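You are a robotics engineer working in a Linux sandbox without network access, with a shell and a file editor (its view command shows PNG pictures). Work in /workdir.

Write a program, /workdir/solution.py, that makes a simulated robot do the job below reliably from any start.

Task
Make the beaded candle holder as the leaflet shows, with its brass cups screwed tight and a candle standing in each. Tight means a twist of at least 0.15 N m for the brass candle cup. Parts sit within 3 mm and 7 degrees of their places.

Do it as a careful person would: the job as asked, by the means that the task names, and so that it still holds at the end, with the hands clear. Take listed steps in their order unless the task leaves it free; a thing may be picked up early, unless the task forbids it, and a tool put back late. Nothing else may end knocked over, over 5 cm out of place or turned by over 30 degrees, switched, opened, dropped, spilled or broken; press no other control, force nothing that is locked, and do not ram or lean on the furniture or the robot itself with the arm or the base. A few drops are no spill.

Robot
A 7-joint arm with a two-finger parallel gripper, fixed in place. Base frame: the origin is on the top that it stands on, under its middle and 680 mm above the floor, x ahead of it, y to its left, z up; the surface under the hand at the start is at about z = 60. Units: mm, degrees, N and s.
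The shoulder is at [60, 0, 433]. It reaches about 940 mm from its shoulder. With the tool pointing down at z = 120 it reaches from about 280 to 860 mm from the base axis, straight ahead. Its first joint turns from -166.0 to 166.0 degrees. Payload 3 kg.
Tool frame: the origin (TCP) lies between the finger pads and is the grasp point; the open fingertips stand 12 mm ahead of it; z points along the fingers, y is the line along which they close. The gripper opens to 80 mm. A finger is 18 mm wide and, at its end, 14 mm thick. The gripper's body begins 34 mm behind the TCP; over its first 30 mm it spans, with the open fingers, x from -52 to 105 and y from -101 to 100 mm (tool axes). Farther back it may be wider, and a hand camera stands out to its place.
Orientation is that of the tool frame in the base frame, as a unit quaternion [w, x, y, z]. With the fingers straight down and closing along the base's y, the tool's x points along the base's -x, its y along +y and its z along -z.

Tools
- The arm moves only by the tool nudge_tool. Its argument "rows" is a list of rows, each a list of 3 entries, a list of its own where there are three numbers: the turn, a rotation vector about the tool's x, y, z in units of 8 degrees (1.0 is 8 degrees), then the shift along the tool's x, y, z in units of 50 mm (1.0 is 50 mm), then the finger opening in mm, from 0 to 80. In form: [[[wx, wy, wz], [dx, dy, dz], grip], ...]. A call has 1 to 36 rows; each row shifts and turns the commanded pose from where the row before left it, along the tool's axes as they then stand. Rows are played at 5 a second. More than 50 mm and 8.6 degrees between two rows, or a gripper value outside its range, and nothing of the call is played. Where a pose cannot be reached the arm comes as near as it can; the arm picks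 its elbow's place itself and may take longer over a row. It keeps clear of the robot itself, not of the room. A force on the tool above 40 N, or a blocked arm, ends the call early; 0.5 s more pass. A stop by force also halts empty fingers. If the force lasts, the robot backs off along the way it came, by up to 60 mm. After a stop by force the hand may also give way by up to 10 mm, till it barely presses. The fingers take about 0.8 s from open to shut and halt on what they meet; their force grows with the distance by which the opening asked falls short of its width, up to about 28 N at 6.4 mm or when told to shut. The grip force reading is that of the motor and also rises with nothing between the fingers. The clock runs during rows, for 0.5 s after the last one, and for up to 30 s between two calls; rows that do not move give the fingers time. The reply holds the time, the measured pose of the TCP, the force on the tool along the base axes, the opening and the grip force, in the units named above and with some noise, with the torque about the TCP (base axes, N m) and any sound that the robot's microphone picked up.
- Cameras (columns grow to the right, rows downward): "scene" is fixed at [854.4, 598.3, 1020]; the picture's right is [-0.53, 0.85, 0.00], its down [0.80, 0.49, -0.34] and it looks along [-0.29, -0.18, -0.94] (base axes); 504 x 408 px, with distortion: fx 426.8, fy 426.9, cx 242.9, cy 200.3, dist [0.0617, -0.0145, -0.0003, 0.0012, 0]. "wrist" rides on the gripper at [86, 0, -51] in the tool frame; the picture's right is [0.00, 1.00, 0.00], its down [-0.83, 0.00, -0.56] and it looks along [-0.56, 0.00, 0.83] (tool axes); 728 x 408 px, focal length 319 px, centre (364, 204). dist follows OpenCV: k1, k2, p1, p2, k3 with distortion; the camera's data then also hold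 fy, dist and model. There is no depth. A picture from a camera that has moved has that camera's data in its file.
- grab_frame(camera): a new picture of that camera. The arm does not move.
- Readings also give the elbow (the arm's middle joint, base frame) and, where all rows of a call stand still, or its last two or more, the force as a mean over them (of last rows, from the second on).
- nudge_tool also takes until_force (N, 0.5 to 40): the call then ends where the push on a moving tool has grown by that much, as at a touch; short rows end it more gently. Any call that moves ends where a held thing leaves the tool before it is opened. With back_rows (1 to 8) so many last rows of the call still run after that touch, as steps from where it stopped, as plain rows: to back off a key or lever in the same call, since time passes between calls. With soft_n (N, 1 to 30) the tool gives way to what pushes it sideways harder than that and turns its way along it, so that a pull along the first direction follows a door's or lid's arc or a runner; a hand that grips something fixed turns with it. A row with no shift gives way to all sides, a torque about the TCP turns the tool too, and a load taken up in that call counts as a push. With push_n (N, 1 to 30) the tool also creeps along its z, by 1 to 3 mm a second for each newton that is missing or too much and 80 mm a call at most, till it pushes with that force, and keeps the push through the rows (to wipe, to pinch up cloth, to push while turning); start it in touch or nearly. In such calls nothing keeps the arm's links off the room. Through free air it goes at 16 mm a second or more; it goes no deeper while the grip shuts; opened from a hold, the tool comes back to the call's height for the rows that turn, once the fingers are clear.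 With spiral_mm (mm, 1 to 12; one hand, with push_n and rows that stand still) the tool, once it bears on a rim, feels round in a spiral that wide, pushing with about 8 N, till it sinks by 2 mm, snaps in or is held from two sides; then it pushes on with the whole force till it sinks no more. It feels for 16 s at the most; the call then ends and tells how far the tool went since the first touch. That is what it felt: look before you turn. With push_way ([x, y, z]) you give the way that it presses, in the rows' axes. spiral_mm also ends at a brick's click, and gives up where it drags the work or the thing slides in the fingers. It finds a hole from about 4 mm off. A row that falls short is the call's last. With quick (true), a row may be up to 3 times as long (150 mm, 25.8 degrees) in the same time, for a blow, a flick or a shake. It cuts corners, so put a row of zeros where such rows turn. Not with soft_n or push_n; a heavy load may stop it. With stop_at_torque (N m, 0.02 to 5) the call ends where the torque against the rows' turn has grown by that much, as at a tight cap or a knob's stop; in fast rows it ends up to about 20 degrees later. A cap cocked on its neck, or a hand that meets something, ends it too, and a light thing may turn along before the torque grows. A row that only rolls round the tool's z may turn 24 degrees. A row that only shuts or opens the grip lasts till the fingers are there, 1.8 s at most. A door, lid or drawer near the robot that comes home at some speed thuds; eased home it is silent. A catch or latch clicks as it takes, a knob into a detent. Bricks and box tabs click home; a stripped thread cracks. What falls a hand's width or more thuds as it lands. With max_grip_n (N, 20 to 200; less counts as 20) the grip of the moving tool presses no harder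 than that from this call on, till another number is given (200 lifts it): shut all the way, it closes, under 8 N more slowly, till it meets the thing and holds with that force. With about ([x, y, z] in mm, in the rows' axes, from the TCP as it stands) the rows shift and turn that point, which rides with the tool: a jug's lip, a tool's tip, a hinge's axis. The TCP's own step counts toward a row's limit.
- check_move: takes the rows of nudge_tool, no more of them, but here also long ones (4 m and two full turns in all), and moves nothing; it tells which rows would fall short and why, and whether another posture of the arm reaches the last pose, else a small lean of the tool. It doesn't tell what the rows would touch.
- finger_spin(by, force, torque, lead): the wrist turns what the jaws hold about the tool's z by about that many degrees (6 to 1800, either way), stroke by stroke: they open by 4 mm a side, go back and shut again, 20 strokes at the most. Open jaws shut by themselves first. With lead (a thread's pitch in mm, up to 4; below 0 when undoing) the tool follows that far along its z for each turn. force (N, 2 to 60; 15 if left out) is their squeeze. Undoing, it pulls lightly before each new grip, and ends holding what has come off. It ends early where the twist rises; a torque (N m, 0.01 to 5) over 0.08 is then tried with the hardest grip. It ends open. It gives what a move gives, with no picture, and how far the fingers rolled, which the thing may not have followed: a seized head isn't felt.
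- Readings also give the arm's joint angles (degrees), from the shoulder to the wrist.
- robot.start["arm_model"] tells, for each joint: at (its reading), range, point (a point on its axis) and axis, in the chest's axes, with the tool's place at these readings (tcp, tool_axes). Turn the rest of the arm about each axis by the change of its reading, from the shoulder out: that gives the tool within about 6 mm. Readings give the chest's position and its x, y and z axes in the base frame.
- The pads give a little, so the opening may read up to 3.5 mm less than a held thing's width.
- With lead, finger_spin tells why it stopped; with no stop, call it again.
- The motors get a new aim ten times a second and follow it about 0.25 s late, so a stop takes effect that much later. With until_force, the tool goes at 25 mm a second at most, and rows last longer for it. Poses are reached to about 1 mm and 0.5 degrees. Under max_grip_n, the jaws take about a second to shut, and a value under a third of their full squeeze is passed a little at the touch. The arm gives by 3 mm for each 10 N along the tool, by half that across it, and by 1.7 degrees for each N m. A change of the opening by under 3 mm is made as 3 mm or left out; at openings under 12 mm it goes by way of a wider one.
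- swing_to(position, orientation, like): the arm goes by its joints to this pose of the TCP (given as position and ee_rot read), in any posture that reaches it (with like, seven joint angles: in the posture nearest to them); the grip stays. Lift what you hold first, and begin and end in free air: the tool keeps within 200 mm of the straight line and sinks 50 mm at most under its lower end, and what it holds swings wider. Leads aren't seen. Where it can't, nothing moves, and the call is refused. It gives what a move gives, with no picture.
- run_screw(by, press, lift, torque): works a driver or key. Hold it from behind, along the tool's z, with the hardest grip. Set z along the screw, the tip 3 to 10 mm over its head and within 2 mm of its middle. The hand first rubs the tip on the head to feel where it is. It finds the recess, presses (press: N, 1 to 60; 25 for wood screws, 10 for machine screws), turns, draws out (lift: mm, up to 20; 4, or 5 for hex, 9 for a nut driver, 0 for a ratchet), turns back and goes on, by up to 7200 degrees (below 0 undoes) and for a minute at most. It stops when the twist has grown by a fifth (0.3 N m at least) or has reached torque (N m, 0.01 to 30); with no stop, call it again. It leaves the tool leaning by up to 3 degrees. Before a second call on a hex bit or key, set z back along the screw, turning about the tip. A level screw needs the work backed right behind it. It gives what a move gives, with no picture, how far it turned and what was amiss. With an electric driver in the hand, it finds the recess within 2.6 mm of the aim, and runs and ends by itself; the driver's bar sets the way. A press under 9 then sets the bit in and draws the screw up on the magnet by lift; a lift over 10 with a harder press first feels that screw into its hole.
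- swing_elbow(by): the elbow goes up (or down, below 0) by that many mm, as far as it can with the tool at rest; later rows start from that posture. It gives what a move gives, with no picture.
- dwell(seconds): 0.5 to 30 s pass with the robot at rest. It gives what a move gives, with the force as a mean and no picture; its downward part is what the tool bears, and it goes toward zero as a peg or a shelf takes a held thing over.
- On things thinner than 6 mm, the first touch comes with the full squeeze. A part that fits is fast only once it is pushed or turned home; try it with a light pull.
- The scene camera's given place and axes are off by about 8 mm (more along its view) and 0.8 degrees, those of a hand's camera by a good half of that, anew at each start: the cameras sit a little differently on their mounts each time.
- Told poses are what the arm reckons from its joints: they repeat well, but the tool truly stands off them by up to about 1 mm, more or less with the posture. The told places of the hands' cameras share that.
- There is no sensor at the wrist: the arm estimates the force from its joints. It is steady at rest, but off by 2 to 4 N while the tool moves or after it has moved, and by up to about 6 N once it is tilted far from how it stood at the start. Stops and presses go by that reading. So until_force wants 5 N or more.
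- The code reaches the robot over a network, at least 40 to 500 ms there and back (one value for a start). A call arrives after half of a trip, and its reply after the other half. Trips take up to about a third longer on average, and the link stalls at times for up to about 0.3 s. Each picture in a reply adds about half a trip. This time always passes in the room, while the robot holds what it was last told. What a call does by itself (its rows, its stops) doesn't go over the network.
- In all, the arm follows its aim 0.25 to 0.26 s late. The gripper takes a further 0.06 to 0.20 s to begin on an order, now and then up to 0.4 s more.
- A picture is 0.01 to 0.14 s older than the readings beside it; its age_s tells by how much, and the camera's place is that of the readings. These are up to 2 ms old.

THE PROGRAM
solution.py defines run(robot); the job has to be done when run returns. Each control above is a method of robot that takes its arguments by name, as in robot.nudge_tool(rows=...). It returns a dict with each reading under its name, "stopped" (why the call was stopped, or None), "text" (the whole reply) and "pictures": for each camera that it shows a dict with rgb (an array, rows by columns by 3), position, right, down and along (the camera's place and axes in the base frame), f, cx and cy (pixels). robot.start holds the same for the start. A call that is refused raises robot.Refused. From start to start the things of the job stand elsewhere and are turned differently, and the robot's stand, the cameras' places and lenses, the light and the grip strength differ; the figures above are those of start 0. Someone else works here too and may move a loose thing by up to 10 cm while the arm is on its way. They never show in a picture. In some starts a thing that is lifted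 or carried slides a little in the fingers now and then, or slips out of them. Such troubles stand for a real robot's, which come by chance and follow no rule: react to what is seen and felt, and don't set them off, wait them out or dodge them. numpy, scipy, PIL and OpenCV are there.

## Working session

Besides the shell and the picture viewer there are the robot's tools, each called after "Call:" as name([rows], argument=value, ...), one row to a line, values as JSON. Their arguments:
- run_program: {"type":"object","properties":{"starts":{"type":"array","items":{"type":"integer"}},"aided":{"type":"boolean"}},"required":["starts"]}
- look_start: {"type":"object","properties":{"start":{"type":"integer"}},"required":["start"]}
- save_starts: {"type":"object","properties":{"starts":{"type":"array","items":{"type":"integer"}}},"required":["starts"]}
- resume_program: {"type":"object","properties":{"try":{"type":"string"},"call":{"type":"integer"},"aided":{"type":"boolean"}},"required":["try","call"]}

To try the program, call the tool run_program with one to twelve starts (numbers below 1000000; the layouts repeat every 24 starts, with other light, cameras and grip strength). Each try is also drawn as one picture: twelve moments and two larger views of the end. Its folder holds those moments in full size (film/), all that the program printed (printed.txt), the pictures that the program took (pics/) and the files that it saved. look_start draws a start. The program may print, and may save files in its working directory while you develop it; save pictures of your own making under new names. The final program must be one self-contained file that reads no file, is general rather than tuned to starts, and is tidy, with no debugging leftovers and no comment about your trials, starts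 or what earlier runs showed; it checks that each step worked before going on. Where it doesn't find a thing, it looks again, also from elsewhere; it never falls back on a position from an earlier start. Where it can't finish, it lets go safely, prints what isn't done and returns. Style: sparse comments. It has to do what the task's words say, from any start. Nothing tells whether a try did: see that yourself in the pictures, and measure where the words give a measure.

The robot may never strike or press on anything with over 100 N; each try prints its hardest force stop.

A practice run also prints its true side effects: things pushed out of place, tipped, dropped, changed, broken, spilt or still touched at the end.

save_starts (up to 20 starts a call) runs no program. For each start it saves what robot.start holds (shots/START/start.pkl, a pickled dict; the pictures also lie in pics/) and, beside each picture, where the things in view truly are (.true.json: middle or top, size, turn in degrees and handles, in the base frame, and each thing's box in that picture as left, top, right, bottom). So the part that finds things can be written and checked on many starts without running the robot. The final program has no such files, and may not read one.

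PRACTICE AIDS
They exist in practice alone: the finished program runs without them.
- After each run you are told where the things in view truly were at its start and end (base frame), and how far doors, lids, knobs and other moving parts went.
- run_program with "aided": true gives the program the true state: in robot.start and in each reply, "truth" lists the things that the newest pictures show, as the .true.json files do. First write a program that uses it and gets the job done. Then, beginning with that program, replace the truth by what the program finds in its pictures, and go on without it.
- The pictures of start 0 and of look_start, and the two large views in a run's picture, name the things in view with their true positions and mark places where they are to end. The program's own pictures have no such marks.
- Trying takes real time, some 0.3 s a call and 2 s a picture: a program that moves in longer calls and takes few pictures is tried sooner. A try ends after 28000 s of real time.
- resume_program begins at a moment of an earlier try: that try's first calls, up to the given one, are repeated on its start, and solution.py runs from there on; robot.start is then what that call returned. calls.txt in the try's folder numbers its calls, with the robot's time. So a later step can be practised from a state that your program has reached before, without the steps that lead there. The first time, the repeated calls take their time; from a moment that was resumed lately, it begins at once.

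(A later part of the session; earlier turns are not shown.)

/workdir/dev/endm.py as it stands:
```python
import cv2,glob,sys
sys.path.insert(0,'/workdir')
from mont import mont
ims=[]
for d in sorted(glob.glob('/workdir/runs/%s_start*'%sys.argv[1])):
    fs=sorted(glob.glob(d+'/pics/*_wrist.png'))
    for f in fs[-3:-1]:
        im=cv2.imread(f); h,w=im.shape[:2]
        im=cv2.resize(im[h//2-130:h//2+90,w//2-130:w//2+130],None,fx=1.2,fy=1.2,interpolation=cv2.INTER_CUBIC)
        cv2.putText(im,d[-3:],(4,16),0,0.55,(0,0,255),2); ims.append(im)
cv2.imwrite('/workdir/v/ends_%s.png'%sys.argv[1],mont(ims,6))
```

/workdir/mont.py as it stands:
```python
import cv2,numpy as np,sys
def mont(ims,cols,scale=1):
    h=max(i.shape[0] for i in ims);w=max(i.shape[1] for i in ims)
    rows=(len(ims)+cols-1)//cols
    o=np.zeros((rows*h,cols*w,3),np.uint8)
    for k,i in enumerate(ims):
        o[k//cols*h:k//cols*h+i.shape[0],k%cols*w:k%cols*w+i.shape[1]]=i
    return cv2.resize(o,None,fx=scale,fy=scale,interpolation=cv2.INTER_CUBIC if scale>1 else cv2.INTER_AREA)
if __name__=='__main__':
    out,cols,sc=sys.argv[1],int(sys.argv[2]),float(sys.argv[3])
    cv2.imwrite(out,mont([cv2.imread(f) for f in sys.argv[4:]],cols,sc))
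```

View /workdir/v/ends_041.png

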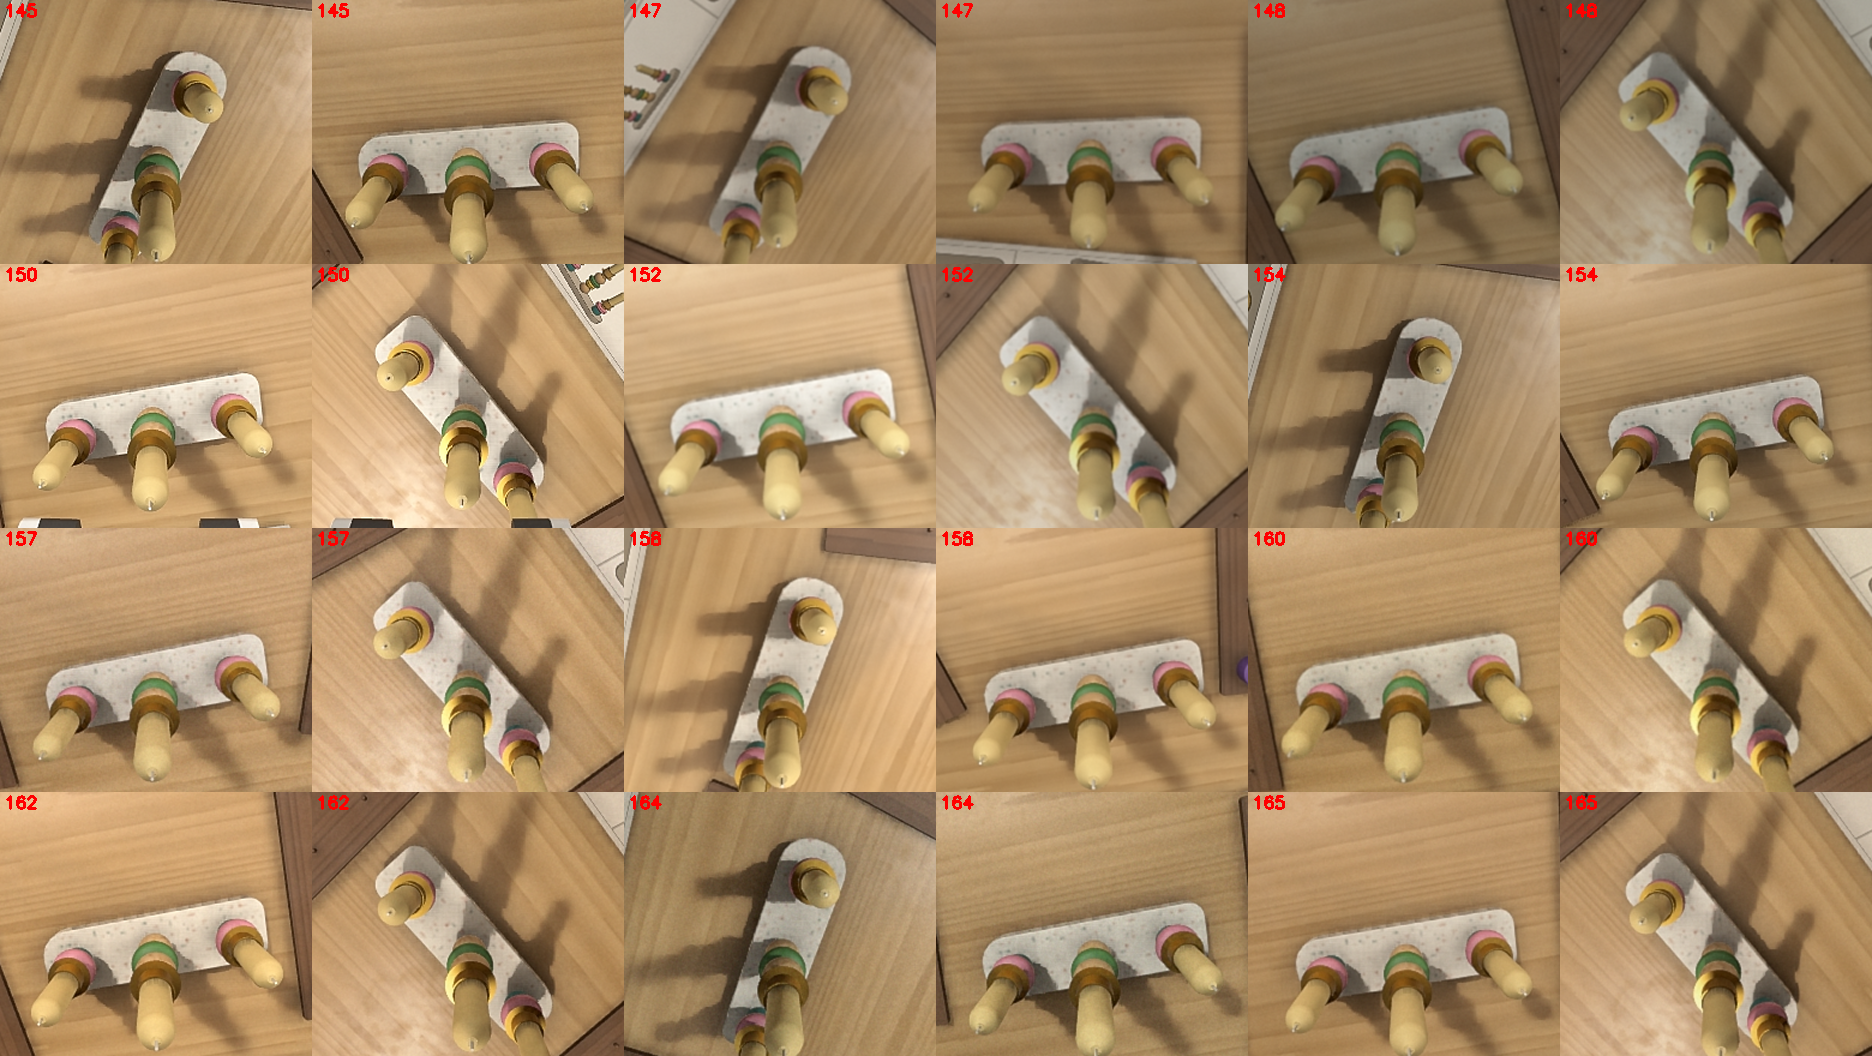

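Call:
run_program(starts=[168,170,173,175,177,179,180,183,185,187,190,191])

```text
start 168: the program ran to its end; ended at 942 s after 455 calls; force stops 0; side effects: none; picture: runs/042_start168/film.png
truly, at the start (base frame, mm): teal drum bead middle [705.0, 233.0, 80.0], turned 138.0 degrees; pink saucer bead middle [855.0, 291.0, 76.0], turned 138.0 degrees; wooden ball bead middle [753.0, 286.0, 83.0], turned 138.0 degrees; yellow faceted bead middle [710.0, 131.0, 79.0], turned 138.0 degrees; green saucer bead middle [395.0, 441.0, 76.0], turned 150.0 degrees; wooden ball bead middle [758.0, 184.0, 83.0], turned 138.0 degrees; teal drum bead middle [807.0, 237.0, 80.0], turned 138.0 degrees; pink saucer bead middle [802.0, 339.0, 76.0], turned 138.0 degrees; beeswax candle middle [442.0, 664.0, 111.0], turned 150.0 degrees; beeswax candle middle [406.0, 602.0, 111.0], turned 150.0 degrees; beeswax candle middle [369.0, 540.0, 111.0], turned 150.0 degrees; brass candle cup middle [504.0, 628.0, 85.0], turned 60.0 degrees; brass candle cup middle [468.0, 566.0, 85.0], turned 60.0 degrees; brass candle cup middle [432.0, 504.0, 85.0], turned 60.0 degrees; candle holder leaflet middle [398.0, 163.0, 193.0], turned 135.0 degrees; purple drum bead middle [656.0, 179.0, 80.0], turned 138.0 degrees
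truly, at the end (base frame, mm): pink saucer bead middle [528.0, 418.0, 115.0], turned -3.0 degrees; wooden ball bead middle [583.0, 363.0, 98.0], turned -21.0 degrees; green saucer bead middle [583.0, 364.0, 143.0], turned 105.0 degrees; wooden ball bead middle [583.0, 363.0, 166.0], turned -22.0 degrees; teal drum bead middle [638.0, 308.0, 95.0], turned -53.0 degrees; pink saucer bead middle [637.0, 309.0, 115.0], turned -48.0 degrees; beeswax candle middle [638.0, 308.0, 179.0], turned -70.0 degrees; beeswax candle middle [528.0, 419.0, 179.0], turned -100.0 degrees; beeswax candle middle [582.0, 364.0, 237.0], turned 45.0 degrees; brass candle cup middle [638.0, 308.0, 140.0], turned -156.0 degrees; brass candle cup middle [527.0, 418.0, 140.0], turned -87.0 degrees; brass candle cup middle [583.0, 363.0, 198.0], turned -127.0 degrees; terrazzo candle base middle [583.0, 363.0, 124.0], turned 135.0 degrees; candle holder leaflet middle [398.0, 163.0, 193.0], turned 135.0 degrees; purple drum bead middle [656.0, 179.0, 80.0], turned 138.0 degrees; orange faceted bead middle [333.0, 478.0, 79.0], turned 150.0 degrees
Done: all beads are on, the cups are tight and the candles stand in them.

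start 170: the program ran to its end; ended at 963 s after 447 calls; force stops 0; side effects: none; picture: runs/042_start170/film.png
truly, at the start (base frame, mm): teal drum bead middle [735.0, 217.0, 80.0], turned 129.0 degrees; pink saucer bead middle [892.0, 253.0, 76.0], turned 129.0 degrees; wooden ball bead middle [791.0, 263.0, 83.0], turned 129.0 degrees; yellow faceted bead middle [726.0, 116.0, 79.0], turned 129.0 degrees; green saucer bead middle [397.0, 456.0, 76.0], turned 143.0 degrees; wooden ball bead middle [781.0, 162.0, 83.0], turned 129.0 degrees; teal drum bead middle [837.0, 207.0, 80.0], turned 129.0 degrees; pink saucer bead middle [847.0, 309.0, 76.0], turned 129.0 degrees; beeswax candle middle [469.0, 672.0, 111.0], turned 143.0 degrees; beeswax candle middle [426.0, 615.0, 111.0], turned 143.0 degrees; beeswax candle middle [383.0, 557.0, 111.0], turned 143.0 degrees; brass candle cup middle [527.0, 629.0, 85.0], turned 53.0 degrees; brass candle cup middle [484.0, 571.0, 85.0], turned 53.0 degrees; brass candle cup middle [440.0, 514.0, 85.0], turned 53.0 degrees; candle holder leaflet middle [334.0, 241.0, 193.0], turned 135.0 degrees; purple drum bead middle [680.0, 171.0, 80.0], turned 129.0 degrees
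truly, at the end (base frame, mm): pink saucer bead middle [527.0, 419.0, 115.0], turned 3.0 degrees; wooden ball bead middle [583.0, 363.0, 98.0], turned -41.0 degrees; green saucer bead middle [583.0, 363.0, 143.0], turned -25.0 degrees; wooden ball bead middle [582.0, 364.0, 166.0], turned 147.0 degrees; teal drum bead middle [638.0, 309.0, 95.0], turned -45.0 degrees; pink saucer bead middle [638.0, 309.0, 115.0], turned -40.0 degrees; beeswax candle middle [638.0, 309.0, 179.0], turned 83.0 degrees; beeswax candle middle [527.0, 419.0, 179.0], turned 103.0 degrees; beeswax candle middle [582.0, 364.0, 237.0], turned 113.0 degrees; brass candle cup middle [638.0, 309.0, 140.0], turned -179.0 degrees; brass candle cup middle [527.0, 418.0, 140.0], turned -81.0 degrees; brass candle cup middle [582.0, 363.0, 198.0], turned -43.0 degrees; terrazzo candle base middle [582.0, 363.0, 124.0], turned 135.0 degrees; candle holder leaflet middle [334.0, 241.0, 193.0], turned 135.0 degrees; purple drum bead middle [645.0, 181.0, 80.0], turned 127.0 degrees; orange faceted bead middle [340.0, 499.0, 79.0], turned 143.0 degrees
Done: all beads are on, the cups are tight and the candles stand in them.

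start 173: the program ran to its end; ended at 1077 s after 522 calls; force stops 0; side effects: none; picture: runs/042_start173/film.png
truly, at the start (base frame, mm): teal drum bead middle [696.0, 199.0, 80.0], turned 145.0 degrees; pink saucer bead middle [838.0, 277.0, 76.0], turned 145.0 degrees; wooden ball bead middle [737.0, 258.0, 83.0], turned 145.0 degrees; yellow faceted bead middle [715.0, 99.0, 79.0], turned 145.0 degrees; green saucer bead middle [410.0, 430.0, 76.0], turned 135.0 degrees; wooden ball bead middle [756.0, 158.0, 83.0], turned 145.0 degrees; teal drum bead middle [797.0, 218.0, 80.0], turned 145.0 degrees; pink saucer bead middle [778.0, 318.0, 76.0], turned 145.0 degrees; beeswax candle middle [511.0, 634.0, 111.0], turned 135.0 degrees; beeswax candle middle [460.0, 583.0, 111.0], turned 135.0 degrees; beeswax candle middle [409.0, 532.0, 111.0], turned 135.0 degrees; brass candle cup middle [562.0, 584.0, 85.0], turned 45.0 degrees; brass candle cup middle [511.0, 533.0, 85.0], turned 45.0 degrees; brass candle cup middle [461.0, 481.0, 85.0], turned 45.0 degrees; candle holder leaflet middle [389.0, 170.0, 193.0], turned 135.0 degrees; terrazzo candle base middle [583.0, 364.0, 124.0], turned 135.0 degrees
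truly, at the end (base frame, mm): pink saucer bead middle [638.0, 308.0, 115.0], turned -39.0 degrees; wooden ball bead middle [583.0, 364.0, 98.0], turned -25.0 degrees; green saucer bead middle [583.0, 363.0, 143.0], turned -130.0 degrees; wooden ball bead middle [584.0, 363.0, 166.0], turned 163.0 degrees; teal drum bead middle [639.0, 308.0, 95.0], turned 141.0 degrees; pink saucer bead middle [528.0, 418.0, 115.0], turned 121.0 degrees; beeswax candle middle [638.0, 308.0, 179.0], turned -19.0 degrees; beeswax candle middle [528.0, 419.0, 179.0], turned -17.0 degrees; beeswax candle middle [583.0, 363.0, 237.0], turned 106.0 degrees; brass candle cup middle [638.0, 308.0, 140.0], turned 50.0 degrees; brass candle cup middle [528.0, 418.0, 140.0], turned -87.0 degrees; brass candle cup middle [583.0, 363.0, 198.0], turned -122.0 degrees; terrazzo candle base middle [583.0, 363.0, 124.0], turned 135.0 degrees; candle holder leaflet middle [389.0, 170.0, 193.0], turned 135.0 degrees; candle board middle [460.0, 532.0, 72.0], turned 135.0 degrees; orange faceted bead middle [359.0, 481.0, 79.0], turned 135.0 degrees
wooden bead on rod 2: the wooden bead slipped out
candle on rod 3: the candle slipped out
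Done: all beads are on, the cups are tight and the candles stand in them.

start 175: the program ran to its end; ended at 1053 s after 490 calls; force stops 0; side effects: none; picture: runs/042_start175/film.png
truly, at the start (base frame, mm): teal drum bead middle [707.0, 250.0, 80.0], turned 134.0 degrees; pink saucer bead middle [860.0, 298.0, 76.0], turned 134.0 degrees; wooden ball bead middle [758.0, 300.0, 83.0], turned 134.0 degrees; yellow faceted bead middle [705.0, 148.0, 79.0], turned 134.0 degrees; green saucer bead middle [368.0, 442.0, 76.0], turned 140.0 degrees; wooden ball bead middle [757.0, 198.0, 83.0], turned 134.0 degrees; teal drum bead middle [808.0, 248.0, 80.0], turned 134.0 degrees; pink saucer bead middle [810.0, 350.0, 76.0], turned 134.0 degrees; beeswax candle middle [452.0, 654.0, 111.0], turned 140.0 degrees; beeswax candle middle [406.0, 599.0, 111.0], turned 140.0 degrees; beeswax candle middle [359.0, 544.0, 111.0], turned 140.0 degrees; brass candle cup middle [507.0, 607.0, 85.0], turned 50.0 degrees; brass candle cup middle [461.0, 552.0, 85.0], turned 50.0 degrees; brass candle cup middle [414.0, 497.0, 85.0], turned 50.0 degrees; candle holder leaflet middle [398.0, 180.0, 193.0], turned 136.0 degrees; purple drum bead middle [655.0, 200.0, 80.0], turned 134.0 degrees
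truly, at the end (base frame, mm): teal drum bead middle [527.0, 419.0, 95.0], turned 54.0 degrees; pink saucer bead middle [528.0, 419.0, 115.0], turned -7.0 degrees; wooden ball bead middle [582.0, 363.0, 98.0], turned -42.0 degrees; yellow faceted bead middle [583.0, 364.0, 124.0], turned -22.0 degrees; green saucer bead middle [583.0, 364.0, 143.0], turned -14.0 degrees; wooden ball bead middle [583.0, 364.0, 166.0], turned -41.0 degrees; teal drum bead middle [636.0, 309.0, 95.0], turned -57.0 degrees; pink saucer bead middle [636.0, 308.0, 115.0], turned -51.0 degrees; beeswax candle middle [637.0, 309.0, 179.0], turned 20.0 degrees; beeswax candle middle [527.0, 419.0, 179.0], turned -159.0 degrees; beeswax candle middle [582.0, 364.0, 237.0], turned 115.0 degrees; brass candle cup middle [637.0, 309.0, 140.0], turned -14.0 degrees; brass candle cup middle [527.0, 419.0, 140.0], turned -84.0 degrees; brass candle cup middle [582.0, 364.0, 198.0], turned -36.0 degrees; terrazzo candle base middle [582.0, 364.0, 124.0], turned 135.0 degrees; candle holder leaflet middle [398.0, 180.0, 193.0], turned 136.0 degrees
brass cup on rod 2: the brass cup slipped out
Done: all beads are on, the cups are tight and the candles stand in them.

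start 177: the program ran to its end; ended at 940 s after 436 calls; force stops 0; side effects: none; picture: runs/042_start177/film.png
truly, at the start (base frame, mm): teal drum bead middle [363.0, 270.0, 20.0], turned -9.0 degrees; pink saucer bead middle [270.0, 138.0, 16.0], turned -9.0 degrees; wooden ball bead middle [352.0, 198.0, 23.0], turned -9.0 degrees; yellow faceted bead middle [302.0, 352.0, 19.0], turned -9.0 degrees; green saucer bead middle [762.0, 292.0, 16.0], turned -4.0 degrees; wooden ball bead middle [292.0, 280.0, 23.0], turned -9.0 degrees; teal drum bead middle [281.0, 209.0, 20.0], turned -9.0 degrees; pink saucer bead middle [341.0, 127.0, 16.0], turned -9.0 degrees; beeswax candle middle [817.0, 71.0, 51.0], turned -4.0 degrees; beeswax candle middle [822.0, 143.0, 51.0], turned -4.0 degrees; beeswax candle middle [828.0, 215.0, 51.0], turned -4.0 degrees; brass candle cup middle [745.0, 77.0, 25.0], turned -94.0 degrees; brass candle cup middle [750.0, 148.0, 25.0], turned -94.0 degrees; brass candle cup middle [756.0, 220.0, 25.0], turned -94.0 degrees; terrazzo candle base middle [545.0, 230.0, 64.0], turned 0.0 degrees; bead board middle [322.0, 239.0, 7.0], turned -9.0 degrees
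truly, at the end (base frame, mm): teal drum bead middle [467.0, 229.0, 35.0], turned 167.0 degrees; pink saucer bead middle [621.0, 229.0, 55.0], turned -23.0 degrees; wooden ball bead middle [544.0, 228.0, 106.0], turned 173.0 degrees; yellow faceted bead middle [543.0, 228.0, 64.0], turned -138.0 degrees; green saucer bead middle [544.0, 228.0, 83.0], turned -39.0 degrees; wooden ball bead middle [543.0, 228.0, 38.0], turned 164.0 degrees; teal drum bead middle [622.0, 229.0, 35.0], turned -18.0 degrees; pink saucer bead middle [466.0, 229.0, 55.0], turned 172.0 degrees; beeswax candle middle [544.0, 229.0, 177.0], turned 152.0 degrees; beeswax candle middle [622.0, 229.0, 119.0], turned -104.0 degrees; beeswax candle middle [466.0, 229.0, 119.0], turned -4.0 degrees; brass candle cup middle [544.0, 229.0, 138.0], turned -124.0 degrees; brass candle cup middle [622.0, 229.0, 80.0], turned 107.0 degrees; brass candle cup middle [466.0, 229.0, 80.0], turned 141.0 degrees; terrazzo candle base middle [544.0, 229.0, 64.0], turned 0.0 degrees; candle holder leaflet middle [545.0, 505.0, 133.0], turned 0.0 degrees
Done: all beads are on, the cups are tight and the candles stand in them.

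start 179: the program ran to its end; ended at 914 s after 426 calls; force stops 0; side effects: none; picture: runs/042_start179/film.png
truly, at the start (base frame, mm): teal drum bead middle [702.0, 170.0, 80.0], turned 141.0 degrees; pink saucer bead middle [849.0, 237.0, 76.0], turned 141.0 degrees; wooden ball bead middle [748.0, 226.0, 83.0], turned 141.0 degrees; yellow faceted bead middle [713.0, 69.0, 79.0], turned 141.0 degrees; green saucer bead middle [389.0, 473.0, 76.0], turned 124.0 degrees; wooden ball bead middle [758.0, 125.0, 83.0], turned 141.0 degrees; teal drum bead middle [804.0, 181.0, 80.0], turned 141.0 degrees; pink saucer bead middle [793.0, 282.0, 76.0], turned 141.0 degrees; beeswax candle middle [528.0, 653.0, 111.0], turned 124.0 degrees; beeswax candle middle [468.0, 613.0, 111.0], turned 124.0 degrees; beeswax candle middle [409.0, 573.0, 111.0], turned 124.0 degrees; brass candle cup middle [568.0, 594.0, 85.0], turned 34.0 degrees; brass candle cup middle [509.0, 553.0, 85.0], turned 34.0 degrees; brass candle cup middle [449.0, 513.0, 85.0], turned 34.0 degrees; candle holder leaflet middle [332.0, 279.0, 193.0], turned 133.0 degrees; terrazzo candle base middle [583.0, 364.0, 124.0], turned 135.0 degrees
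truly, at the end (base frame, mm): pink saucer bead middle [637.0, 308.0, 115.0], turned -45.0 degrees; wooden ball bead middle [582.0, 364.0, 98.0], turned 121.0 degrees; green saucer bead middle [582.0, 364.0, 143.0], turned -160.0 degrees; wooden ball bead middle [582.0, 364.0, 166.0], turned 160.0 degrees; teal drum bead middle [637.0, 308.0, 95.0], turned -160.0 degrees; pink saucer bead middle [528.0, 419.0, 115.0], turned -109.0 degrees; beeswax candle middle [638.0, 309.0, 179.0], turned -66.0 degrees; beeswax candle middle [528.0, 420.0, 179.0], turned -51.0 degrees; beeswax candle middle [582.0, 364.0, 237.0], turned 34.0 degrees; brass candle cup middle [637.0, 308.0, 140.0], turned -179.0 degrees; brass candle cup middle [527.0, 419.0, 140.0], turned -81.0 degrees; brass candle cup middle [582.0, 364.0, 198.0], turned -33.0 degrees; terrazzo candle base middle [582.0, 364.0, 124.0], turned 135.0 degrees; candle holder leaflet middle [332.0, 279.0, 193.0], turned 133.0 degrees; candle board middle [459.0, 563.0, 72.0], turned 124.0 degrees; orange faceted bead middle [349.0, 533.0, 79.0], turned 124.0 degrees
Done: all beads are on, the cups are tight and the candles stand in them.

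start 180: the program ran to its end; ended at 976 s after 437 calls; force stops 0; side effects: none; picture: runs/042_start180/film.png
truly, at the start (base frame, mm): teal drum bead middle [650.0, -346.0, 80.0], turned 94.0 degrees; pink saucer bead middle [799.0, -408.0, 76.0], turned 94.0 degrees; wooden ball bead middle [722.0, -341.0, 83.0], turned 94.0 degrees; yellow faceted bead middle [584.0, -423.0, 79.0], turned 94.0 degrees; green saucer bead middle [570.0, 9.0, 76.0], turned 97.0 degrees; wooden ball bead middle [656.0, -418.0, 83.0], turned 94.0 degrees; teal drum bead middle [727.0, -413.0, 80.0], turned 94.0 degrees; pink saucer bead middle [794.0, -336.0, 76.0], turned 94.0 degrees; beeswax candle middle [776.0, 107.0, 111.0], turned 97.0 degrees; beeswax candle middle [704.0, 98.0, 111.0], turned 97.0 degrees; beeswax candle middle [633.0, 89.0, 111.0], turned 97.0 degrees; brass candle cup middle [785.0, 35.0, 85.0], turned 7.0 degrees; brass candle cup middle [713.0, 26.0, 85.0], turned 7.0 degrees; brass candle cup middle [642.0, 18.0, 85.0], turned 7.0 degrees; candle holder leaflet middle [410.0, -158.0, 193.0], turned 89.0 degrees; purple drum bead middle [579.0, -351.0, 80.0], turned 94.0 degrees
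truly, at the end (base frame, mm): pink saucer bead middle [669.0, -78.0, 115.0], turned -26.0 degrees; wooden ball bead middle [670.0, -155.0, 98.0], turned -45.0 degrees; green saucer bead middle [669.0, -155.0, 143.0], turned -19.0 degrees; wooden ball bead middle [670.0, -156.0, 166.0], turned 109.0 degrees; teal drum bead middle [668.0, -233.0, 95.0], turned -131.0 degrees; pink saucer bead middle [668.0, -233.0, 115.0], turned -86.0 degrees; beeswax candle middle [668.0, -233.0, 179.0], turned -83.0 degrees; beeswax candle middle [670.0, -77.0, 179.0], turned 82.0 degrees; beeswax candle middle [669.0, -155.0, 237.0], turned 112.0 degrees; brass candle cup middle [669.0, -233.0, 140.0], turned -27.0 degrees; brass candle cup middle [669.0, -77.0, 140.0], turned -133.0 degrees; brass candle cup middle [669.0, -155.0, 198.0], turned -144.0 degrees; terrazzo candle base middle [669.0, -155.0, 124.0], turned 90.0 degrees; candle holder leaflet middle [410.0, -158.0, 193.0], turned 89.0 degrees; candle board middle [673.0, 58.0, 72.0], turned 97.0 degrees; orange faceted bead middle [561.0, 80.0, 79.0], turned 97.0 degrees
Done: all beads are on, the cups are tight and the candles stand in them.

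start 183: the program ran to its end; ended at 976 s after 470 calls; force stops 0; side effects: none; picture: runs/042_start183/film.png
truly, at the start (base frame, mm): teal drum bead middle [348.0, 265.0, 20.0], turned -5.0 degrees; wooden ball bead middle [342.0, 193.0, 23.0], turned -5.0 degrees; yellow faceted bead middle [282.0, 343.0, 19.0], turned -5.0 degrees; green saucer bead middle [723.0, 323.0, 16.0], turned 6.0 degrees; wooden ball bead middle [276.0, 271.0, 23.0], turned -5.0 degrees; teal drum bead middle [271.0, 199.0, 20.0], turned -5.0 degrees; beeswax candle middle [815.0, 115.0, 51.0], turned 6.0 degrees; beeswax candle middle [808.0, 187.0, 51.0], turned 6.0 degrees; beeswax candle middle [801.0, 259.0, 51.0], turned 6.0 degrees; brass candle cup middle [744.0, 108.0, 25.0], turned -84.0 degrees; brass candle cup middle [737.0, 180.0, 25.0], turned -84.0 degrees; brass candle cup middle [730.0, 252.0, 25.0], turned -84.0 degrees; terrazzo candle base middle [545.0, 230.0, 64.0], turned 0.0 degrees; bead board middle [309.0, 232.0, 7.0], turned -5.0 degrees; purple drum bead middle [354.0, 337.0, 20.0], turned -5.0 degrees
truly, at the end (base frame, mm): pink saucer bead middle [622.0, 228.0, 55.0], turned -22.0 degrees; wooden ball bead middle [544.0, 228.0, 106.0], turned 172.0 degrees; green saucer bead middle [544.0, 228.0, 83.0], turned 51.0 degrees; wooden ball bead middle [545.0, 228.0, 38.0], turned 154.0 degrees; teal drum bead middle [621.0, 227.0, 35.0], turned -15.0 degrees; pink saucer bead middle [467.0, 230.0, 55.0], turned -171.0 degrees; beeswax candle middle [545.0, 228.0, 177.0], turned -10.0 degrees; beeswax candle middle [622.0, 227.0, 119.0], turned 91.0 degrees; beeswax candle middle [466.0, 229.0, 119.0], turned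 51.0 degrees; brass candle cup middle [544.0, 228.0, 138.0], turned 161.0 degrees; brass candle cup middle [622.0, 227.0, 80.0], turned 91.0 degrees; brass candle cup middle [466.0, 230.0, 80.0], turned -82.0 degrees; terrazzo candle base middle [544.0, 228.0, 64.0], turned -1.0 degrees; candle holder leaflet middle [626.0, 485.0, 133.0], turned -2.0 degrees; purple drum bead middle [354.0, 337.0, 20.0], turned -5.0 degrees; bead board middle [309.0, 232.0, 7.0], turned -5.0 degrees
candle on rod 2: the candle slipped out
Done: all beads are on, the cups are tight and the candles stand in them.

start 185: the program ran to its end; ended at 935 s after 445 calls; force stops 0; side effects: none; picture: runs/042_start185/film.png
truly, at the start (base frame, mm): teal drum bead middle [428.0, 108.0, 20.0], turned -2.0 degrees; pink saucer bead middle [350.0, -34.0, 16.0], turned -2.0 degrees; wooden ball bead middle [425.0, 36.0, 23.0], turned -2.0 degrees; yellow faceted bead middle [358.0, 182.0, 19.0], turned -2.0 degrees; green saucer bead middle [769.0, 203.0, 16.0], turned 11.0 degrees; wooden ball bead middle [356.0, 110.0, 23.0], turned -2.0 degrees; teal drum bead middle [353.0, 38.0, 20.0], turned -2.0 degrees; pink saucer bead middle [422.0, -36.0, 16.0], turned -2.0 degrees; beeswax candle middle [882.0, 5.0, 51.0], turned 11.0 degrees; beeswax candle middle [868.0, 76.0, 51.0], turned 11.0 degrees; beeswax candle middle [854.0, 146.0, 51.0], turned 11.0 degrees; brass candle cup middle [812.0, -9.0, 25.0], turned -79.0 degrees; brass candle cup middle [798.0, 62.0, 25.0], turned -79.0 degrees; brass candle cup middle [783.0, 132.0, 25.0], turned -79.0 degrees; bead board middle [390.0, 73.0, 7.0], turned -2.0 degrees
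truly, at the end (base frame, mm): pink saucer bead middle [671.0, 179.0, 55.0], turned 23.0 degrees; wooden ball bead middle [593.0, 178.0, 38.0], turned -164.0 degrees; green saucer bead middle [594.0, 179.0, 83.0], turned 96.0 degrees; wooden ball bead middle [593.0, 179.0, 106.0], turned 173.0 degrees; teal drum bead middle [671.0, 179.0, 35.0], turned 22.0 degrees; pink saucer bead middle [516.0, 178.0, 55.0], turned 164.0 degrees; beeswax candle middle [516.0, 179.0, 119.0], turned -94.0 degrees; beeswax candle middle [672.0, 179.0, 119.0], turned -13.0 degrees; beeswax candle middle [594.0, 179.0, 177.0], turned 26.0 degrees; brass candle cup middle [516.0, 179.0, 80.0], turned -136.0 degrees; brass candle cup middle [672.0, 179.0, 80.0], turned 96.0 degrees; brass candle cup middle [594.0, 179.0, 138.0], turned -87.0 degrees; terrazzo candle base middle [594.0, 179.0, 64.0], turned 0.0 degrees; purple drum bead middle [430.0, 180.0, 20.0], turned -2.0 degrees; candle holder leaflet middle [600.0, 446.0, 133.0], turned 1.0 degrees; bead board middle [390.0, 73.0, 7.0], turned -2.0 degrees
Done: all beads are on, the cups are tight and the candles stand in them.

start 187: the program ran to its end; ended at 1116 s after 564 calls; force stops 0; side effects: none; picture: runs/042_start187/film.png
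truly, at the start (base frame, mm): teal drum bead middle [706.0, 209.0, 80.0], turned 120.0 degrees; pink saucer bead middle [867.0, 220.0, 76.0], turned 120.0 degrees; wooden ball bead middle [768.0, 246.0, 83.0], turned 120.0 degrees; yellow faceted bead middle [680.0, 111.0, 79.0], turned 120.0 degrees; green saucer bead middle [345.0, 436.0, 76.0], turned 122.0 degrees; wooden ball bead middle [742.0, 147.0, 83.0], turned 120.0 degrees; teal drum bead middle [804.0, 184.0, 80.0], turned 120.0 degrees; pink saucer bead middle [830.0, 282.0, 76.0], turned 120.0 degrees; beeswax candle middle [491.0, 611.0, 111.0], turned 122.0 degrees; beeswax candle middle [430.0, 573.0, 111.0], turned 122.0 degrees; beeswax candle middle [369.0, 535.0, 111.0], turned 122.0 degrees; brass candle cup middle [529.0, 549.0, 85.0], turned 32.0 degrees; brass candle cup middle [468.0, 512.0, 85.0], turned 32.0 degrees; brass candle cup middle [406.0, 474.0, 85.0], turned 32.0 degrees; candle holder leaflet middle [389.0, 170.0, 193.0], turned 135.0 degrees; purple drum bead middle [644.0, 173.0, 80.0], turned 120.0 degrees
truly, at the end (base frame, mm): pink saucer bead middle [527.0, 417.0, 115.0], turned 3.0 degrees; wooden ball bead middle [582.0, 363.0, 98.0], turned -47.0 degrees; green saucer bead middle [582.0, 363.0, 143.0], turned 103.0 degrees; wooden ball bead middle [582.0, 363.0, 166.0], turned 139.0 degrees; teal drum bead middle [639.0, 309.0, 95.0], turned 136.0 degrees; pink saucer bead middle [639.0, 309.0, 115.0], turned -44.0 degrees; beeswax candle middle [639.0, 309.0, 179.0], turned 41.0 degrees; beeswax candle middle [527.0, 418.0, 179.0], turned -173.0 degrees; beeswax candle middle [583.0, 363.0, 237.0], turned -39.0 degrees; brass candle cup middle [639.0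, 309.0, 140.0], turned 145.0 degrees; brass candle cup middle [582.0, 363.0, 198.0], turned 118.0 degrees; brass candle cup middle [526.0, 417.0, 140.0], turned -73.0 degrees; terrazzo candle base middle [582.0, 363.0, 124.0], turned 136.0 degrees; candle holder leaflet middle [389.0, 170.0, 193.0], turned 135.0 degrees; purple drum bead middle [644.0, 173.0, 80.0], turned 120.0 degrees; candle board middle [418.0, 524.0, 72.0], turned 122.0 degrees
teal bead on rod 3: the teal bead slipped out
brass cup on rod 3: the brass cup slipped out
brass cup on rod 2: the brass cup slipped out
Done: all beads are on, the cups are tight and the candles stand in them.

start 190: the program ran to its end; ended at 946 s after 451 calls; force stops 0; side effects: none; picture: runs/042_start190/film.png
truly, at the start (base frame, mm): teal drum bead middle [735.0, 232.0, 80.0], turned 120.0 degrees; pink saucer bead middle [896.0, 242.0, 76.0], turned 120.0 degrees; wooden ball bead middle [797.0, 268.0, 83.0], turned 120.0 degrees; yellow faceted bead middle [709.0, 134.0, 79.0], turned 120.0 degrees; green saucer bead middle [389.0, 461.0, 76.0], turned 146.0 degrees; wooden ball bead middle [771.0, 170.0, 83.0], turned 120.0 degrees; teal drum bead middle [833.0, 206.0, 80.0], turned 120.0 degrees; pink saucer bead middle [859.0, 304.0, 76.0], turned 120.0 degrees; beeswax candle middle [452.0, 679.0, 111.0], turned 146.0 degrees; beeswax candle middle [411.0, 620.0, 111.0], turned 146.0 degrees; beeswax candle middle [371.0, 561.0, 111.0], turned 146.0 degrees; brass candle cup middle [512.0, 639.0, 85.0], turned 56.0 degrees; brass candle cup middle [471.0, 579.0, 85.0], turned 56.0 degrees; brass candle cup middle [430.0, 520.0, 85.0], turned 56.0 degrees; candle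 holder leaflet middle [396.0, 172.0, 193.0], turned 136.0 degrees; terrazzo candle base middle [583.0, 364.0, 124.0], turned 135.0 degrees
truly, at the end (base frame, mm): pink saucer bead middle [528.0, 419.0, 115.0], turned -6.0 degrees; wooden ball bead middle [582.0, 365.0, 98.0], turned -51.0 degrees; green saucer bead middle [582.0, 364.0, 143.0], turned -90.0 degrees; wooden ball bead middle [582.0, 364.0, 166.0], turned 139.0 degrees; teal drum bead middle [638.0, 309.0, 95.0], turned -60.0 degrees; pink saucer bead middle [637.0, 309.0, 115.0], turned -46.0 degrees; beeswax candle middle [638.0, 309.0, 179.0], turned 25.0 degrees; beeswax candle middle [527.0, 419.0, 179.0], turned 150.0 degrees; beeswax candle middle [582.0, 364.0, 237.0], turned -154.0 degrees; brass candle cup middle [637.0, 309.0, 140.0], turned 136.0 degrees; brass candle cup middle [527.0, 419.0, 140.0], turned -88.0 degrees; brass candle cup middle [582.0, 364.0, 198.0], turned 117.0 degrees; terrazzo candle base middle [582.0, 364.0, 124.0], turned 135.0 degrees; candle holder leaflet middle [396.0, 172.0, 193.0], turned 136.0 degrees; purple drum bead middle [640.0, 206.0, 80.0], turned 119.0 degrees; orange faceted bead middle [330.0, 501.0, 79.0], turned 146.0 degrees
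Done: all beads are on, the cups are tight and the candles stand in them.

start 191: the program ran to its end; ended at 1078 s after 485 calls; force stops 0; side effects: none; picture: runs/042_start191/film.png
truly, at the start (base frame, mm): teal drum bead middle [293.0, 403.0, 20.0], turned 0.0 degrees; pink saucer bead middle [219.0, 260.0, 16.0], turned 0.0 degrees; wooden ball bead middle [292.0, 331.0, 23.0], turned 0.0 degrees; green saucer bead middle [672.0, 317.0, 16.0], turned -1.0 degrees; wooden ball bead middle [221.0, 404.0, 23.0], turned 0.0 degrees; teal drum bead middle [220.0, 332.0, 20.0], turned 0.0 degrees; pink saucer bead middle [291.0, 259.0, 16.0], turned 0.0 degrees; beeswax candle middle [739.0, 99.0, 51.0], turned -1.0 degrees; beeswax candle middle [741.0, 171.0, 51.0], turned -1.0 degrees; beeswax candle middle [742.0, 243.0, 51.0], turned -1.0 degrees; brass candle cup middle [667.0, 101.0, 25.0], turned -91.0 degrees; brass candle cup middle [669.0, 173.0, 25.0], turned -91.0 degrees; brass candle cup middle [670.0, 245.0, 25.0], turned -91.0 degrees; terrazzo candle base middle [495.0, 280.0, 64.0], turned 0.0 degrees; bead board middle [256.0, 368.0, 7.0], turned 0.0 degrees; candle holder leaflet middle [577.0, 543.0, 133.0], turned -1.0 degrees
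truly, at the end (base frame, mm): pink saucer bead middle [572.0, 278.0, 55.0], turned -41.0 degrees; wooden ball bead middle [494.0, 278.0, 106.0], turned 138.0 degrees; green saucer bead middle [494.0, 279.0, 83.0], turned 43.0 degrees; wooden ball bead middle [494.0, 279.0, 38.0], turned 164.0 degrees; teal drum bead middle [572.0, 278.0, 35.0], turned 178.0 degrees; pink saucer bead middle [416.0, 280.0, 55.0], turned 158.0 degrees; beeswax candle middle [495.0, 279.0, 177.0], turned -26.0 degrees; beeswax candle middle [573.0, 278.0, 119.0], turned -6.0 degrees; beeswax candle middle [416.0, 280.0, 119.0], turned -96.0 degrees; brass candle cup middle [494.0, 279.0, 138.0], turned 49.0 degrees; brass candle cup middle [572.0, 278.0, 80.0], turned 97.0 degrees; brass candle cup middle [416.0, 280.0, 80.0], turned 117.0 degrees; terrazzo candle base middle [494.0, 279.0, 64.0], turned -1.0 degrees; candle holder leaflet middle [577.0, 543.0, 133.0], turned -1.0 degrees; bead board middle [256.0, 368.0, 7.0], turned 0.0 degrees; orange faceted bead middle [744.0, 315.0, 19.0], turned -1.0 degrees
yellow bead on rod 2: the yellow bead slipped out
Done: all beads are on, the cups are tight and the candles stand in them.
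```

```bash
cd /workdir && python3 dev/endm.py 042; cmp solution.py v/final_b.py && cmp solution.py runs/042_start191/solution.py && cmp solution.py runs/041_start145/solution.py && echo same; grep -nE "#D|LAST|pickle|open\(|truth|imread|imwrite" solution.py; grep -c "" solution.py; grep -H "slipped\|Stopped" runs/04[12]_*/printed.txt; grep -l "^Done" runs/04[12]_*/printed.txt | wc -l; for d in runs/042_*; do echo -n "${d: -3}:$(grep -c finger_spin $d/calls.txt) "; done; echo; grep -n "#" solution.py | grep -v -- "-----"
```

```text
same
1552
runs/041_start164/printed.txt:teal bead on rod 3: the teal bead slipped out
runs/041_start164/printed.txt:candle on rod 3: the candle slipped out
runs/042_start173/printed.txt:wooden bead on rod 2: the wooden bead slipped out
runs/042_start173/printed.txt:candle on rod 3: the candle slipped out
runs/042_start175/printed.txt:brass cup on rod 2: the brass cup slipped out
runs/042_start183/printed.txt:candle on rod 2: the candle slipped out
runs/042_start187/printed.txt:teal bead on rod 3: the teal bead slipped out
runs/042_start187/printed.txt:brass cup on rod 3: the brass cup slipped out
runs/042_start187/printed.txt:brass cup on rod 2: the brass cup slipped out
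runs/042_start191/printed.txt:yellow bead on rod 2: the yellow bead slipped out
24
168:6 170:6 173:6 175:6 177:6 179:6 180:6 183:6 185:6 187:6 190:6 191:6 
74:# link, two ends in its frame, radius
80:# low and high corners in the tool frame
294:THREAD = 4.5  # turns from first touch to tight, 1 mm each
295:TWIST = 0.22  # N m
```

View /workdir/v/ends_042.png

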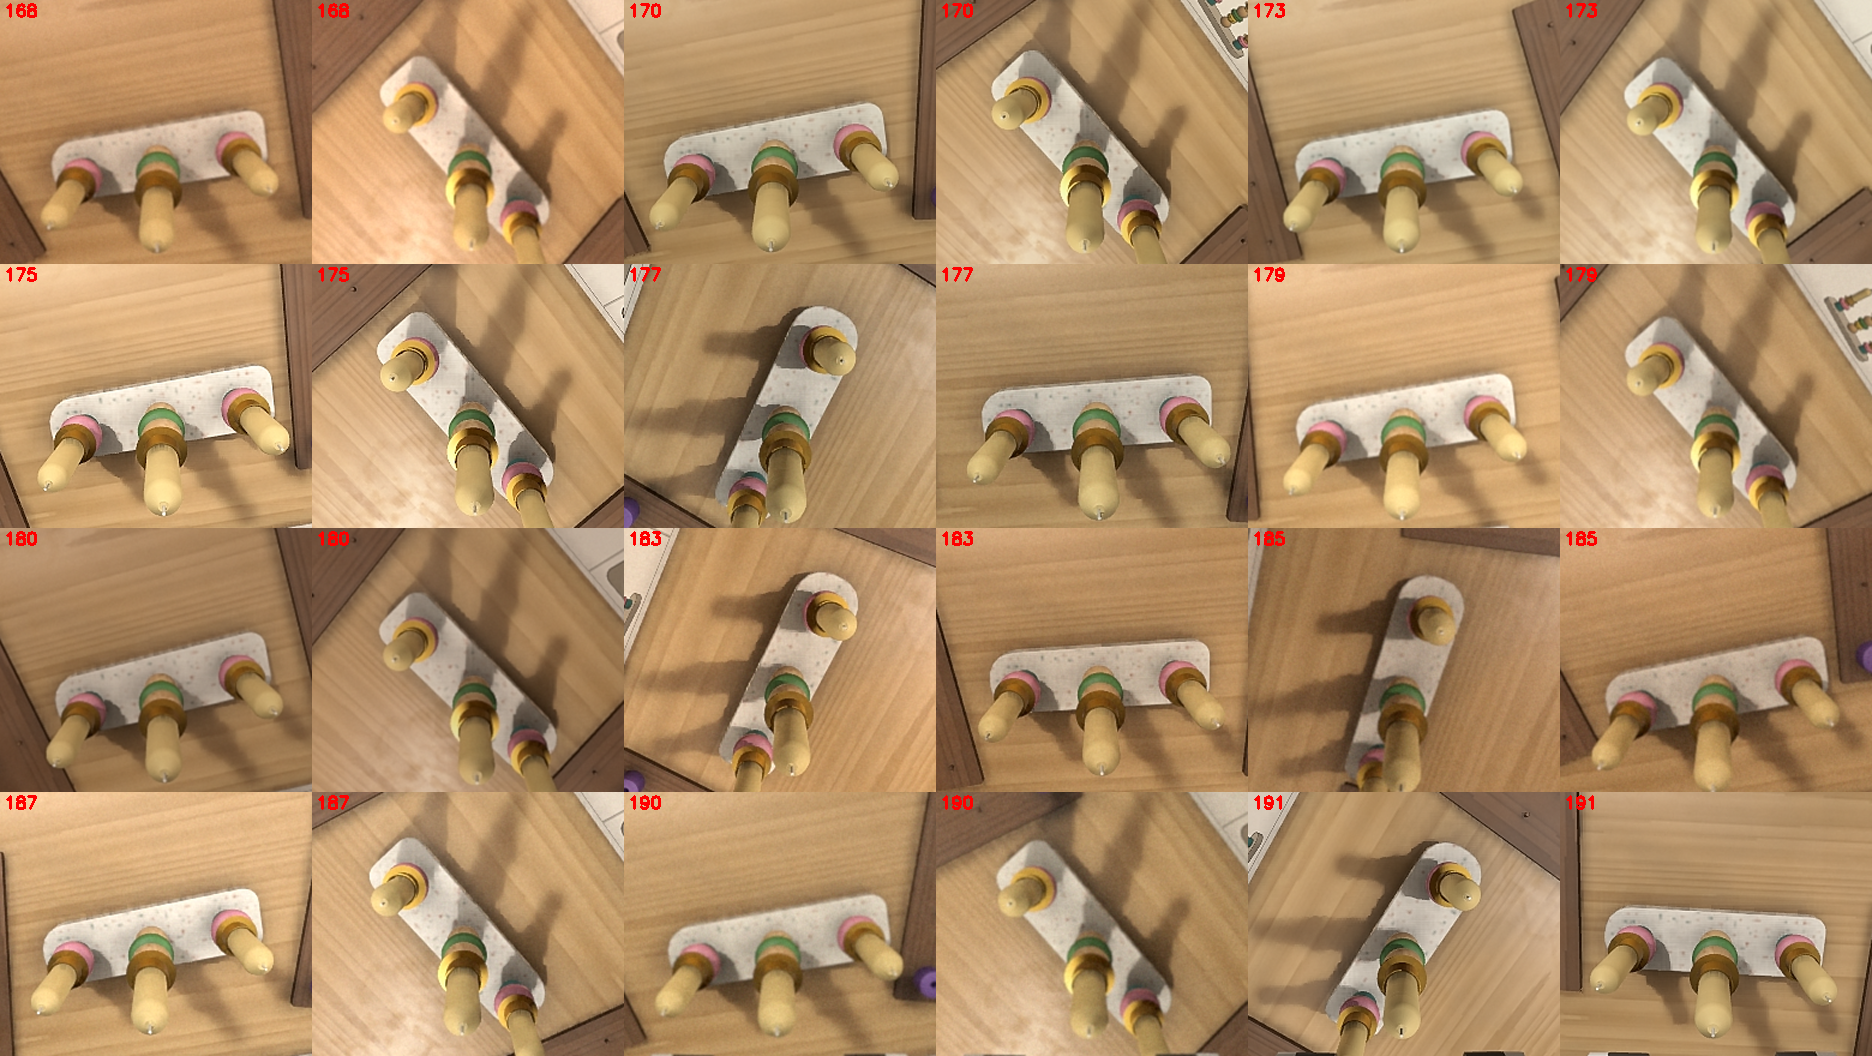

